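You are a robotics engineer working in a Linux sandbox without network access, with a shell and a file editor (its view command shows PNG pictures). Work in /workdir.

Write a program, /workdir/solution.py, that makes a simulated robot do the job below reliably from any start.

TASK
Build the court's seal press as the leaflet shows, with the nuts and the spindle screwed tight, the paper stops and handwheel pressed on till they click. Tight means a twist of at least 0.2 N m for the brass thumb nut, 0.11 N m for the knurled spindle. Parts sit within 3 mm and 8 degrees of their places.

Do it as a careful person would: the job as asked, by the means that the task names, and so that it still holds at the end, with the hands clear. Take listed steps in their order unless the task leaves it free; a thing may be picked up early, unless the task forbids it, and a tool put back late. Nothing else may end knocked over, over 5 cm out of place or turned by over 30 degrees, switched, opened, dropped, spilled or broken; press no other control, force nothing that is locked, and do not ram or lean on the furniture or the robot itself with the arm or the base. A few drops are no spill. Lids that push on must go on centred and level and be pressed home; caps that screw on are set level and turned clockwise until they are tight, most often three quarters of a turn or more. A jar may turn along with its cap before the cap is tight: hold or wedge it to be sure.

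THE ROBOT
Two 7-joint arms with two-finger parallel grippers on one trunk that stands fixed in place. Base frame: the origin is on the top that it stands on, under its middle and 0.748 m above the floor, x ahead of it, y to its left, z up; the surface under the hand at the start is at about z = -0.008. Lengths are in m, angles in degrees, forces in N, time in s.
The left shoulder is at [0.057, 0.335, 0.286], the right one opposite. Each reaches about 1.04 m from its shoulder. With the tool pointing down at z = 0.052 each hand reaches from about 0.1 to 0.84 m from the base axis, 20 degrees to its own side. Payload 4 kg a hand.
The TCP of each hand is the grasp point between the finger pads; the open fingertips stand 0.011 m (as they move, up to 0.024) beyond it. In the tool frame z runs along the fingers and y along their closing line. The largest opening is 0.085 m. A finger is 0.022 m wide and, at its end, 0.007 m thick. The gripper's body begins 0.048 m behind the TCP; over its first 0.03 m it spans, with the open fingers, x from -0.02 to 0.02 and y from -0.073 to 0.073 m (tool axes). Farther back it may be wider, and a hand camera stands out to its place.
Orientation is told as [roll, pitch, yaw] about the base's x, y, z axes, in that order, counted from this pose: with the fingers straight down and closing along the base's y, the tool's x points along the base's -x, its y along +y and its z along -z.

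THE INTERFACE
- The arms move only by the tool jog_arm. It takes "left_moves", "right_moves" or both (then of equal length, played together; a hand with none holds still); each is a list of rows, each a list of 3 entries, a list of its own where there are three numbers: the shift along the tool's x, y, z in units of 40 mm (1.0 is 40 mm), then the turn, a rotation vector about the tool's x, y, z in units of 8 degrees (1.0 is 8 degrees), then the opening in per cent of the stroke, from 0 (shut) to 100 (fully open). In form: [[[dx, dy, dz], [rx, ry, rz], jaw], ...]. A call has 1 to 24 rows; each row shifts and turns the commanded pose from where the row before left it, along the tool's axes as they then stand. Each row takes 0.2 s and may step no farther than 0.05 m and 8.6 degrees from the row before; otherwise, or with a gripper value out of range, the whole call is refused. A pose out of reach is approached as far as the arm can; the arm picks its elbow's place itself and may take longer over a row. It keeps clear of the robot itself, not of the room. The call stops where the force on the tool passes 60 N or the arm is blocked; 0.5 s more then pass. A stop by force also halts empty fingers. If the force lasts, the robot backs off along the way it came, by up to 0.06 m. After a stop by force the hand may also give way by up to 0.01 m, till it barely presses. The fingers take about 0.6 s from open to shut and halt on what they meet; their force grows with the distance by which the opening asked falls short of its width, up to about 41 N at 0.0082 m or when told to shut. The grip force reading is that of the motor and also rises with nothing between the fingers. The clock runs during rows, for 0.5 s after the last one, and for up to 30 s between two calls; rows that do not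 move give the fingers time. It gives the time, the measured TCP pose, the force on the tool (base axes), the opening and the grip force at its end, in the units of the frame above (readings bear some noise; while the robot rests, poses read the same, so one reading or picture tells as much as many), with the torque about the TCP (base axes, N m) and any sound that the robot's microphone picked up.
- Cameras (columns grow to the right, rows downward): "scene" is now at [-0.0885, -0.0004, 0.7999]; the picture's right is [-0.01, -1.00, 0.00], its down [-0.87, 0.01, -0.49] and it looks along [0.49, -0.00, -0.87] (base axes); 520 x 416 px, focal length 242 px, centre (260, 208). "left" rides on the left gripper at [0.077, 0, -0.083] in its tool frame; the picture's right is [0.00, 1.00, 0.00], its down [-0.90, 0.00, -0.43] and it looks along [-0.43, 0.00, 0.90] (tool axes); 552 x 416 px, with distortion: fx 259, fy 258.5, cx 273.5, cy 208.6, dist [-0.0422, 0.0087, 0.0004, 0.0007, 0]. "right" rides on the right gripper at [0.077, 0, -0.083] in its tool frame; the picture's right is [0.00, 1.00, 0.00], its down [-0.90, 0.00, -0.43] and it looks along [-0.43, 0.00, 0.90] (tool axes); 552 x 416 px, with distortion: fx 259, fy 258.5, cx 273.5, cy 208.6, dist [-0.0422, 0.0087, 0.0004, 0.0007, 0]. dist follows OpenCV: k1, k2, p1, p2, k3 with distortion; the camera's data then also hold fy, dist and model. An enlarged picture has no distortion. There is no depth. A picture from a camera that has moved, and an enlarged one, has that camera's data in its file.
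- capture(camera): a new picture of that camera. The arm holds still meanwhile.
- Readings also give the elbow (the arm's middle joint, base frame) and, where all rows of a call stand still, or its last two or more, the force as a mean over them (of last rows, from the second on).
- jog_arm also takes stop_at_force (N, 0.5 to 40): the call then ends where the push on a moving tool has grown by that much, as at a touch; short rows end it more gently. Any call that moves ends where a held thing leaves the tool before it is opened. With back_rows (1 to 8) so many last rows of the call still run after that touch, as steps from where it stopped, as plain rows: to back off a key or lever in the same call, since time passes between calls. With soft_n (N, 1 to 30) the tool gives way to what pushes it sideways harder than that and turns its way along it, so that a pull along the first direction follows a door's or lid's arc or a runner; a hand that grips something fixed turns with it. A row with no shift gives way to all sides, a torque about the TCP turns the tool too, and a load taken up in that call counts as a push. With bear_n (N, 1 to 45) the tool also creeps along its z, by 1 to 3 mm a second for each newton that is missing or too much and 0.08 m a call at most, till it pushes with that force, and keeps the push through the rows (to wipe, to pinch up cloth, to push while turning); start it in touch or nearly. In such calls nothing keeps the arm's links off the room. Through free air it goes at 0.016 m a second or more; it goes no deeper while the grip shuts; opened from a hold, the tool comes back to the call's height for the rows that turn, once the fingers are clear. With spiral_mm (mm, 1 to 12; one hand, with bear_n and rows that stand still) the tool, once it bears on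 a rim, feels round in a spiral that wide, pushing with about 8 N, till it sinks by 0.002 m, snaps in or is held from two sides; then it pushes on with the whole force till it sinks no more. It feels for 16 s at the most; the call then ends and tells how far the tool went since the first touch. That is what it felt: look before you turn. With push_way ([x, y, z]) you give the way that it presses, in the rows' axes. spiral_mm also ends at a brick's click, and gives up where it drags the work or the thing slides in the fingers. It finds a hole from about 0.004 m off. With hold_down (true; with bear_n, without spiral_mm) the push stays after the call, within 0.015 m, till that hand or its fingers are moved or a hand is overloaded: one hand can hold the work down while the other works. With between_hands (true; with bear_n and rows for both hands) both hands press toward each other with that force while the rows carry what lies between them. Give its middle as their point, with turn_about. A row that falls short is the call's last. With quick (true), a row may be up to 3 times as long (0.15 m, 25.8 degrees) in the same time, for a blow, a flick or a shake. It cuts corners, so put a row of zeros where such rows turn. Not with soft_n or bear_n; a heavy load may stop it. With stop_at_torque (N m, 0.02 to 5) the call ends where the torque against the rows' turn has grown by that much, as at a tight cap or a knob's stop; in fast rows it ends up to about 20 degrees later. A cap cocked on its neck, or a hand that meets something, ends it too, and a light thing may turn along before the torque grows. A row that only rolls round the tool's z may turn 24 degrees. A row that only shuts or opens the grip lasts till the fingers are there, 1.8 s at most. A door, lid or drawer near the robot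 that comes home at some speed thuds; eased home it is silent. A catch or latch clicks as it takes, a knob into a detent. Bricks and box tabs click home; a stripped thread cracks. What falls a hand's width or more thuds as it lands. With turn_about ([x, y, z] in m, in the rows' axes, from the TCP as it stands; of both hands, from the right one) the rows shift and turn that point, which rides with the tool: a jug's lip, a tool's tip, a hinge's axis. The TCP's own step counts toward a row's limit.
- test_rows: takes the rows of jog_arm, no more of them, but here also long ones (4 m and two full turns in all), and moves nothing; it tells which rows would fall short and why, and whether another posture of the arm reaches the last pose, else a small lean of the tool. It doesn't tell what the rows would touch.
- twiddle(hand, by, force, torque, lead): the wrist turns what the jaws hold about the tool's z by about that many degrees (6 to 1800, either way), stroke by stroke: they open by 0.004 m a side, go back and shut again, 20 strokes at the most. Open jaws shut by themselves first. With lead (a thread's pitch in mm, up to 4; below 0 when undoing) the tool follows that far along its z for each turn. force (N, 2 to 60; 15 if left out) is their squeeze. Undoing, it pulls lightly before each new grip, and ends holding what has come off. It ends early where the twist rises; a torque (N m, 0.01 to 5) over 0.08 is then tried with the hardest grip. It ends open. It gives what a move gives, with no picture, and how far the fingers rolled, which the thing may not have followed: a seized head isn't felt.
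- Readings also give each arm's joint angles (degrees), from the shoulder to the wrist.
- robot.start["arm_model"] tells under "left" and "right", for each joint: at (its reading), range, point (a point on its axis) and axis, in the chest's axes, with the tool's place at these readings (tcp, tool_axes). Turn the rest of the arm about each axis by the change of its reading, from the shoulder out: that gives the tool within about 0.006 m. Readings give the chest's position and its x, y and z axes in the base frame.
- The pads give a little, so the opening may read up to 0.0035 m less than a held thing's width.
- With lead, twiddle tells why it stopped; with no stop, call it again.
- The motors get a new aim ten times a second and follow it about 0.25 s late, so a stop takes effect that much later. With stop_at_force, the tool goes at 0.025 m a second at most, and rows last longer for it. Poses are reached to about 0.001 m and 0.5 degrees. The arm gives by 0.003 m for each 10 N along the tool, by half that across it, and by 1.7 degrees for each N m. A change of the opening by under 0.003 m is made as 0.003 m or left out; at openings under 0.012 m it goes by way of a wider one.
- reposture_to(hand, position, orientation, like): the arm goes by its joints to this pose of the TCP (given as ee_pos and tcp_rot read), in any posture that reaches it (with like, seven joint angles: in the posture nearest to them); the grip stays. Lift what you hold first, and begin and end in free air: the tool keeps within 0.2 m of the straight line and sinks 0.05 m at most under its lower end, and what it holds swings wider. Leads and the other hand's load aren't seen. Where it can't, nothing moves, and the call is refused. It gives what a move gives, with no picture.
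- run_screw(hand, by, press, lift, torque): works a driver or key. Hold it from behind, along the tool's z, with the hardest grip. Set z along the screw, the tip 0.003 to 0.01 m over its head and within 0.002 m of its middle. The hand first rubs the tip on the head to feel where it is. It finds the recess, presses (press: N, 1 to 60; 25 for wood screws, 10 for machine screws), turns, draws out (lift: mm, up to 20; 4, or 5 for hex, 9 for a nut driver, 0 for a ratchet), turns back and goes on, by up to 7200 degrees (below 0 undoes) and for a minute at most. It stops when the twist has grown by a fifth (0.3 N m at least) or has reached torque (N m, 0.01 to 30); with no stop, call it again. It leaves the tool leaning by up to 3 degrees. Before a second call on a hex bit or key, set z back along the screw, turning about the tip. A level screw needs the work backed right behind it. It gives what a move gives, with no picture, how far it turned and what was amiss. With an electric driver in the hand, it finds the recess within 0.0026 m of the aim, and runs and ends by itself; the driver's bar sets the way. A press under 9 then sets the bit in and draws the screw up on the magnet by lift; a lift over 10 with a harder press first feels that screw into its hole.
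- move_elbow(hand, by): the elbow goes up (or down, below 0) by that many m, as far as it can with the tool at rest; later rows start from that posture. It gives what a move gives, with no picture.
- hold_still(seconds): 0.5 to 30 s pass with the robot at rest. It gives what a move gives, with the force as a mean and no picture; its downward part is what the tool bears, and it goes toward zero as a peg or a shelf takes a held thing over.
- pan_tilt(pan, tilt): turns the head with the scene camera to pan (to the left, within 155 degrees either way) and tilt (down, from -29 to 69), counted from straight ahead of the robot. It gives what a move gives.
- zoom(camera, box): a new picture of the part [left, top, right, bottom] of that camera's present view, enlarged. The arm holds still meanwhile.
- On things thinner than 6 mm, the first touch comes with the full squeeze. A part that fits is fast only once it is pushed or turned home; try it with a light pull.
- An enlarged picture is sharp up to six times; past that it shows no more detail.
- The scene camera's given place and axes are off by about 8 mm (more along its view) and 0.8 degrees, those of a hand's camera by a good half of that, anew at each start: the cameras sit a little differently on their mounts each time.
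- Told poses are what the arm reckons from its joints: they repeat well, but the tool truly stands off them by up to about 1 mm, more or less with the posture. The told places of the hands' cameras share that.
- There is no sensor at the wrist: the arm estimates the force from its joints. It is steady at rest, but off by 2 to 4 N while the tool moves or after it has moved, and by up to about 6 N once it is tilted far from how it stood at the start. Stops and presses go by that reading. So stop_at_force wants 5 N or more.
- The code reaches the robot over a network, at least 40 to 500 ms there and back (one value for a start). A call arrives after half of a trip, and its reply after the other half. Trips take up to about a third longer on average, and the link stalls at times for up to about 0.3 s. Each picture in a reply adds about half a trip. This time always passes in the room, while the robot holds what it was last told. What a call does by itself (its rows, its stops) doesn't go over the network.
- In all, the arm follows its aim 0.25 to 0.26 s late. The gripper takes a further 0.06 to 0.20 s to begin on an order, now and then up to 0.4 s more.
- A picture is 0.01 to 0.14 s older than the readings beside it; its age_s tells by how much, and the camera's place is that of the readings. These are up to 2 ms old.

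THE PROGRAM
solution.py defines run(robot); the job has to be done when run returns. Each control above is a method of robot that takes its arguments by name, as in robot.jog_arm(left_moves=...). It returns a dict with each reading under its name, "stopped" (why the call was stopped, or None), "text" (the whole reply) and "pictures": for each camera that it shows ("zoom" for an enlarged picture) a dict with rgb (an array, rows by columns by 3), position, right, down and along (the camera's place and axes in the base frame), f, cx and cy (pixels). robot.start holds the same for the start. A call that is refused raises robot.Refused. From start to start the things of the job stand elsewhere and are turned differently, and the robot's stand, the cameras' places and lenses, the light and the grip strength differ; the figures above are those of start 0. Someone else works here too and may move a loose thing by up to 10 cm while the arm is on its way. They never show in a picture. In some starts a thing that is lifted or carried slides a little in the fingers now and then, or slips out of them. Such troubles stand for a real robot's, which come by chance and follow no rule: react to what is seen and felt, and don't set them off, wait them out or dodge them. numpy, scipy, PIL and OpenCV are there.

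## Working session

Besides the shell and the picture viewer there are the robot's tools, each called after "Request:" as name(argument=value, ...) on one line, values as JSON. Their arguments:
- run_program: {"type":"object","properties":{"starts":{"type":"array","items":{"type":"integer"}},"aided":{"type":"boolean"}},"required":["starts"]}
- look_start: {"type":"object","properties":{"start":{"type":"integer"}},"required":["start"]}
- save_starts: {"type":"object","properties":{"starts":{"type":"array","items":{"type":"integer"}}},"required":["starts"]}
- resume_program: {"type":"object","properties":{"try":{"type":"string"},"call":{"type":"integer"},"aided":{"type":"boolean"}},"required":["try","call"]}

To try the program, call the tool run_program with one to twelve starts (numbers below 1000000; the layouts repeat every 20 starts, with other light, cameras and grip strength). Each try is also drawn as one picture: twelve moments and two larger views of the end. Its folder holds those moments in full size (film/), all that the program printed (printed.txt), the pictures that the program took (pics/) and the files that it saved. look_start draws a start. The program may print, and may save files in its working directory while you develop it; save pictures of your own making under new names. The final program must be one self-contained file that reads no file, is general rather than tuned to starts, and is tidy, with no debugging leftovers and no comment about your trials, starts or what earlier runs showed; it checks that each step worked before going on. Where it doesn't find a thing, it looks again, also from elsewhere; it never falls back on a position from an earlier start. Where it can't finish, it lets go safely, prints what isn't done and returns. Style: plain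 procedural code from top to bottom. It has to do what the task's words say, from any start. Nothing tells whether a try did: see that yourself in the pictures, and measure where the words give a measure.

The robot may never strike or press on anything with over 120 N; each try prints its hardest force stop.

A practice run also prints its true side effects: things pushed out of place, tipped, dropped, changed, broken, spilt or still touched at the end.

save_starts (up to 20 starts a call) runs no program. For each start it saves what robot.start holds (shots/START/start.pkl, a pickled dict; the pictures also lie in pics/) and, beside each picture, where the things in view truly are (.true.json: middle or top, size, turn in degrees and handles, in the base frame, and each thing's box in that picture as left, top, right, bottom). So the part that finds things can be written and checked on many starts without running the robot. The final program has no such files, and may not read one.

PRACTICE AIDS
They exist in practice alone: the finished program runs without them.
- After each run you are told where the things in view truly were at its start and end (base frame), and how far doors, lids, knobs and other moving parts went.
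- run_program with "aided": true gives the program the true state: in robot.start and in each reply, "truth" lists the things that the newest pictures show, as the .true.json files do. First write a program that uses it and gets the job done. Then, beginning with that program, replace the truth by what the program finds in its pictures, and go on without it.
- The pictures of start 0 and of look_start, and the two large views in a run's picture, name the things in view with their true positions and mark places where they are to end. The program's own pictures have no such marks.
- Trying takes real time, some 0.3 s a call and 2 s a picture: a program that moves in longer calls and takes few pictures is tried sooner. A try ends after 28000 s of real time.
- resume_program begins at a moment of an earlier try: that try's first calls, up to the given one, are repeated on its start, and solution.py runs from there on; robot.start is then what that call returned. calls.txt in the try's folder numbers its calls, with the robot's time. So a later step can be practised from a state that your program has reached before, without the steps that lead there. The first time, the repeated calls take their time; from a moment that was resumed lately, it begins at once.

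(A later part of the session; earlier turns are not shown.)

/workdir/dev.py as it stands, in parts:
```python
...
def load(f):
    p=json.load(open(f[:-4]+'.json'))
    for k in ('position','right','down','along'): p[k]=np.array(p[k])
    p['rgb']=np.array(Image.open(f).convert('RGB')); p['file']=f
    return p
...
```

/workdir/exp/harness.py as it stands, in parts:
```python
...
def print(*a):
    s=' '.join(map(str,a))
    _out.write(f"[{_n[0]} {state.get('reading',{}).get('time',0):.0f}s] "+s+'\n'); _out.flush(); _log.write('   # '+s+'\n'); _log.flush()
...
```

View /workdir/runs/031_start144/film.png

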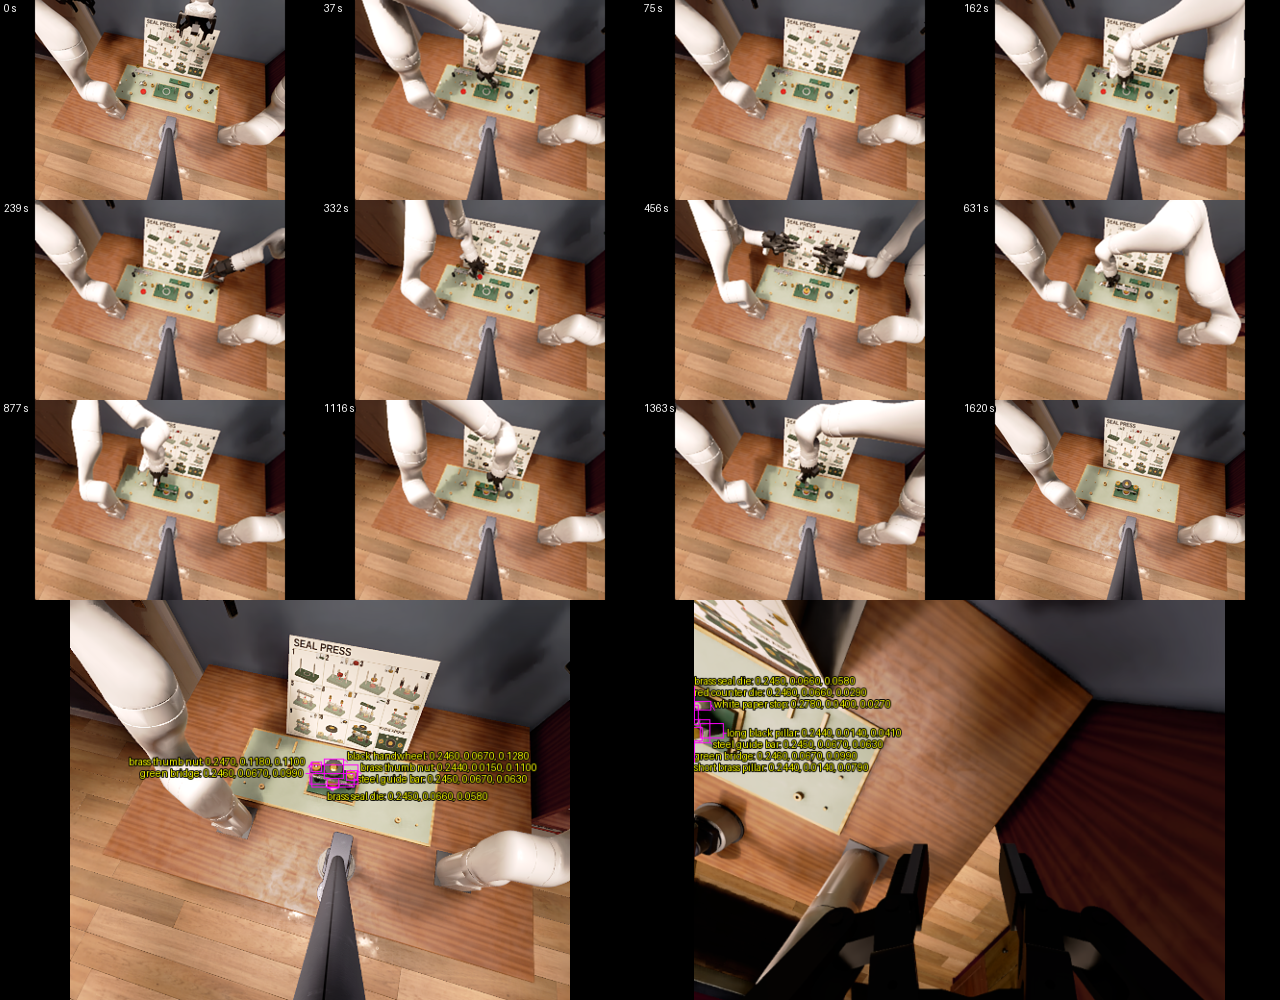

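```bash
cd /workdir && cmp solution.py runs/031_start144/solution.py && echo same_as_run; cat runs/031_start144/printed.txt | tail -40; ls runs/031_start144/film; for d in runs/031_*; do echo "$d: $(tail -1 $d/printed.txt)"; done
python3 - <<'E'
from PIL import Image
import glob
f=sorted(glob.glob('runs/031_start144/film/*'))
print([(x,Image.open(x).size) for x in f if x.endswith(('png','jpg'))])
E
ls runs/031_start144/pics | head -30; ls shots | head -30
```

```text
same_as_run
Trying the paper stop again: stopped in row 6 (right hand): the held thing left the tool; the commanded pose is now the measured one.
Trying the bridge again: stopped in row 4 (right hand): the held thing left the tool; the commanded pose is now the measured one.
Trying the spindle again: stopped in row 6 (left hand): the held thing left the tool; the commanded pose is now the measured one.
The seal press is built.
00_0s.png
01_37s.png
02_75s.png
03_162s.png
04_239s.png
05_332s.png
06_456s.png
07_631s.png
08_877s.png
09_1116s.png
10_1363s.png
11_1620s.png
runs/031_start138: The seal press is built.
runs/031_start139: The seal press is built.
runs/031_start140: The seal press is built.
runs/031_start141: The seal press is built.
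runs/031_start142: The seal press is built.
runs/031_start143: The seal press is built.
runs/031_start144: The seal press is built.
runs/031_start145: The seal press is built.
runs/031_start149: The seal press is built.
runs/031_start152: The seal press is built.
runs/031_start166: The seal press is built.
runs/031_start172: The seal press is built.
[('runs/031_start144/film/00_0s.png', (640, 400)), ('runs/031_start144/film/01_37s.png', (640, 400)), ('runs/031_start144/film/02_75s.png', (640, 400)), ('runs/031_start144/film/03_162s.png', (640, 400)), ('runs/031_start144/film/04_239s.png', (640, 400)), ('runs/031_start144/film/05_332s.png', (640, 400)), ('runs/031_start144/film/06_456s.png', (640, 400)), ('runs/031_start144/film/07_631s.png', (640, 400)), ('runs/031_start144/film/08_877s.png', (640, 400)), ('runs/031_start144/film/09_1116s.png', (640, 400)), ('runs/031_start144/film/10_1363s.png', (640, 400)), ('runs/031_start144/film/11_1620s.png', (640, 400))]
000_left.json
000_left.png
000_right.json
000_right.png
000_scene.json
000_scene.png
009_scene.json
009_scene.png
010_zoom.json
010_zoom.png
013_zoom.json
013_zoom.png
014_zoom.json
014_zoom.png
016_zoom.json
016_zoom.png
017_zoom.json
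017_zoom.png
020_zoom.json
020_zoom.png
022_zoom.json
022_zoom.png
025_zoom.json
025_zoom.png
027_zoom.json
027_zoom.png
030_zoom.json
030_zoom.png
034_zoom.json
034_zoom.png
0
1
10
11
12
13
14
15
16
17
18
19
2
3
4
5
6
7
8
9
```

```bash
cd /workdir && python3 - <<'E'
from PIL import Image
import json,glob
a=Image.open('runs/031_start144/film/00_0s.png').convert('RGB').crop((220,110,460,260)).resize((960,600),Image.LANCZOS)
b=Image.open('runs/031_start144/film/11_1620s.png').convert('RGB').crop((220,110,460,260)).resize((960,600),Image.LANCZOS)
o=Image.new('RGB',(960,1200)); o.paste(a,(0,0)); o.paste(b,(0,600)); o.save('/tmp/final_cmp144.png')
for f in sorted(glob.glob('shots/4/pics/*scene*.true.json')):
    t=json.load(open(f))
    print(json.dumps(t)[:4000])
E
grep -niE "stand|holder|spare" solution.py | head -40
```

```text
{"time_s": 0.0, "things": [{"name": "red counter die", "centre": [0.216, 0.213, 0.015], "size": [0.038, 0.038, 0.012], "yaw": 160.0, "tilt": 0, "foot_top_z": [0.009, 0.021], "box": [209, 212, 221, 223]}, {"name": "brass seal die", "centre": [0.177, -0.092, 0.031], "size": [0.038, 0.038, 0.045], "yaw": -91.0, "tilt": 0, "foot_top_z": [0.009, 0.054], "box": [294, 235, 306, 247]}, {"name": "steel guide bar", "centre": [0.355, 0.254, 0.021], "size": [0.132, 0.024, 0.008], "yaw": -91.0, "tilt": 0, "foot_top_z": [0.017, 0.025], "box": [195, 176, 231, 188]}, {"name": "green bridge", "centre": [0.333, -0.004, 0.016], "size": [0.136, 0.03, 0.015], "yaw": -94.0, "tilt": 0, "foot_top_z": [0.009, 0.024], "box": [261, 190, 298, 205]}, {"name": "long black pillar", "centre": [0.317, 0.31, 0.027], "size": [0.019, 0.019, 0.036], "yaw": -42.0, "tilt": 0, "foot_top_z": [0.009, 0.045], "box": [191, 183, 199, 193]}, {"name": "short brass pillar", "centre": [0.27, 0.165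, 0.021], "size": [0.019, 0.019, 0.024], "yaw": 91.0, "tilt": 0, "foot_top_z": [0.009, 0.033], "box": [228, 201, 234, 209]}, {"name": "long black pillar", "centre": [0.311, -0.211, 0.027], "size": [0.019, 0.019, 0.036], "yaw": 26.0, "tilt": 0, "foot_top_z": [0.009, 0.045], "box": [332, 205, 341, 214]}, {"name": "short brass pillar", "centre": [0.349, -0.248, 0.021], "size": [0.019, 0.019, 0.024], "yaw": 132.0, "tilt": 0, "foot_top_z": [0.009, 0.033], "box": [342, 198, 350, 206]}, {"name": "brass thumb nut", "centre": [0.399, 0.306, 0.016], "size": [0.026, 0.026, 0.014], "yaw": -15.0, "tilt": 0, "foot_top_z": [0.009, 0.023], "box": [199, 168, 206, 175]}, {"name": "white paper stop", "centre": [0.236, 0.381, 0.015], "size": [0.013, 0.013, 0.028], "yaw": 10.0, "tilt": 90, "foot_top_z": [0.009, 0.022]}, {"name": "brass thumb nut", "centre": [0.238, -0.188, 0.016], "size": [0.026, 0.026, 0.014], "yaw": 86.0, "tilt": 0, "foot_top_z": [0.009, 0.023], "box": [325, 224, 333, 232]}, {"name": "white paper stop", "centre": [0.218, -0.247, 0.015], "size": [0.013, 0.013, 0.028], "yaw": -159.0, "tilt": 90, "foot_top_z": [0.009, 0.022]}, {"name": "knurled spindle", "centre": [0.273, 0.237, 0.022], "size": [0.026, 0.026, 0.048], "yaw": -39.0, "tilt": 90, "foot_top_z": [0.009, 0.035], "box": [206, 197, 218, 207]}, {"name": "black handwheel", "centre": [0.262, -0.079, 0.016], "size": [0.054, 0.054, 0.016], "yaw": -91.0, "tilt": 0, "foot_top_z": [0.009, 0.024], "box": [290, 210, 306, 225]}, {"name": "seal press leaflet", "centre": [0.5, 0.06, 0.131], "size": [0.42, 0.193, 0.265], "yaw": -91.0, "tilt": 0, "foot_top_z": [-0.001, 0.264], "box": [211, 88, 341, 189]}, {"name": "seal press base", "centre": [0.246, 0.066, 0.062], "size": [0.15, 0.09, 0.106], "yaw": -91.0, "tilt": 0, "foot_top_z":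 [0.009, 0.115], "box": [234, 200, 280, 231]}]}
129:# Each part stands along its z as it does in the press; the origin is the middle of its main body.
152:HOLDERS = [tube(11, 6.3, 0, 25, 0, (-150, 20)), rod(4.6, 0, 6, at=(145, 20))]
154:    HOLDERS += [rod(3.8, 0, 7, at=(side * x, y)) for x, y in ((220, 20), (285, 20), (280, -65))]
155:    HOLDERS += [block(8, 42, 0, REST_TOP, (side * x, 105)) for x in (160, 220)]
156:    HOLDERS += [tube(9, 3.3, 0, 10, 0, (side * 221 + 1, -65))]
164:# The robot's own foot and arm stands, and the room that its mast and head take, in the base frame.
166:STANDS = [block(130, 70, -30, 20), block(60, 60, 20, 300)]
168:    STANDS += [block(120, 120, -30, 10, (60, side * 330)), rod(56, 10, 340, at=(60, side * 330))]
175:    """How far the fingertips stand beyond the TCP; they swing on links."""
418:def standing_out(view):
444:        odd = standing_out(view)
559:    """The hand's fingers as they now stand, as shapes with poses."""
577:    """The whole arm as it now stands, with the gap that the other arm keeps from it, as shapes with poses."""
610:    """How far a pose keeps from the limits of the joints, and from the other arm's stand, the mast and the shelf."""
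613:    to_stand = min(length((point - shoulder(OTHER[hand]))[:2]) for point in (pose[:3, 3], wrist(pose)))
616:                     (to_stand - 205) / 3, (to_mast - 135) / 3, gap_to_shelf(highest_elbow(hand, wrist(pose))) - 100])
831:    """Works out where the hand's camera sits and where the press stands, from views of it and of the fingers."""
866:    seen, support, _ = fit(BOARD + MAT + HOLDERS + PLATE + RODS, seen, views, [10, 10, 10, 1, 1, 1], 2)
930:    return [(GROUND + PLATE + state["built"] + (HOLDERS if name in BARS else []), state["press"])]
966:    return [(HOLDERS, press), (PLATE + RODS + state["built"], press), (LEAFLET, state["leaflet"]), (STANDS, frame())]
1263:    """Draws in an arm that is out to its side and swings it forward, close enough to its stand to pass the shelf."""
1491:        raise Failed(f"too little of the {name} stands out of the fingers")
1833:def stand_clear():
1839:            print(f"While standing clear: {trouble}.")
1852:        stand_clear()
```

View /tmp/final_cmp144.png

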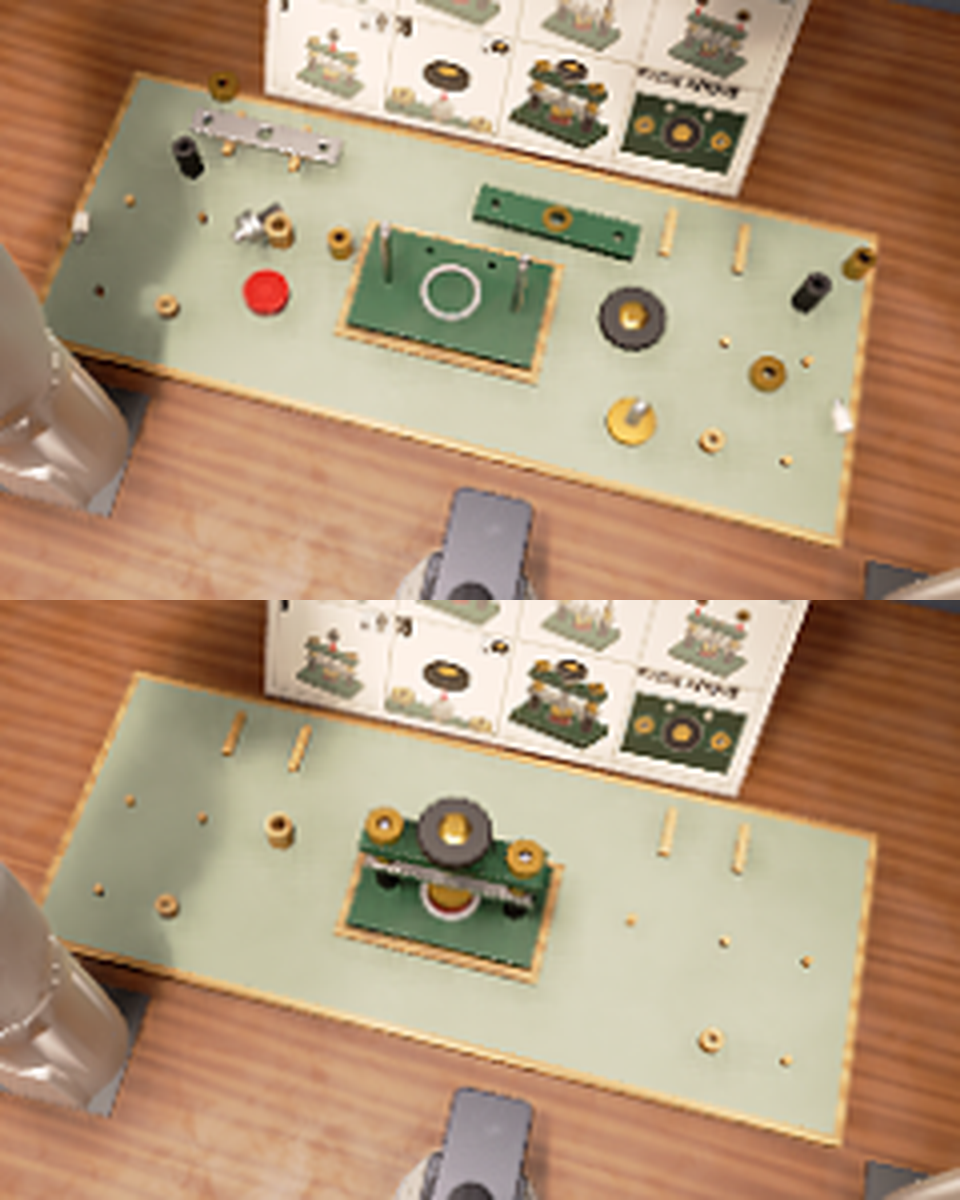

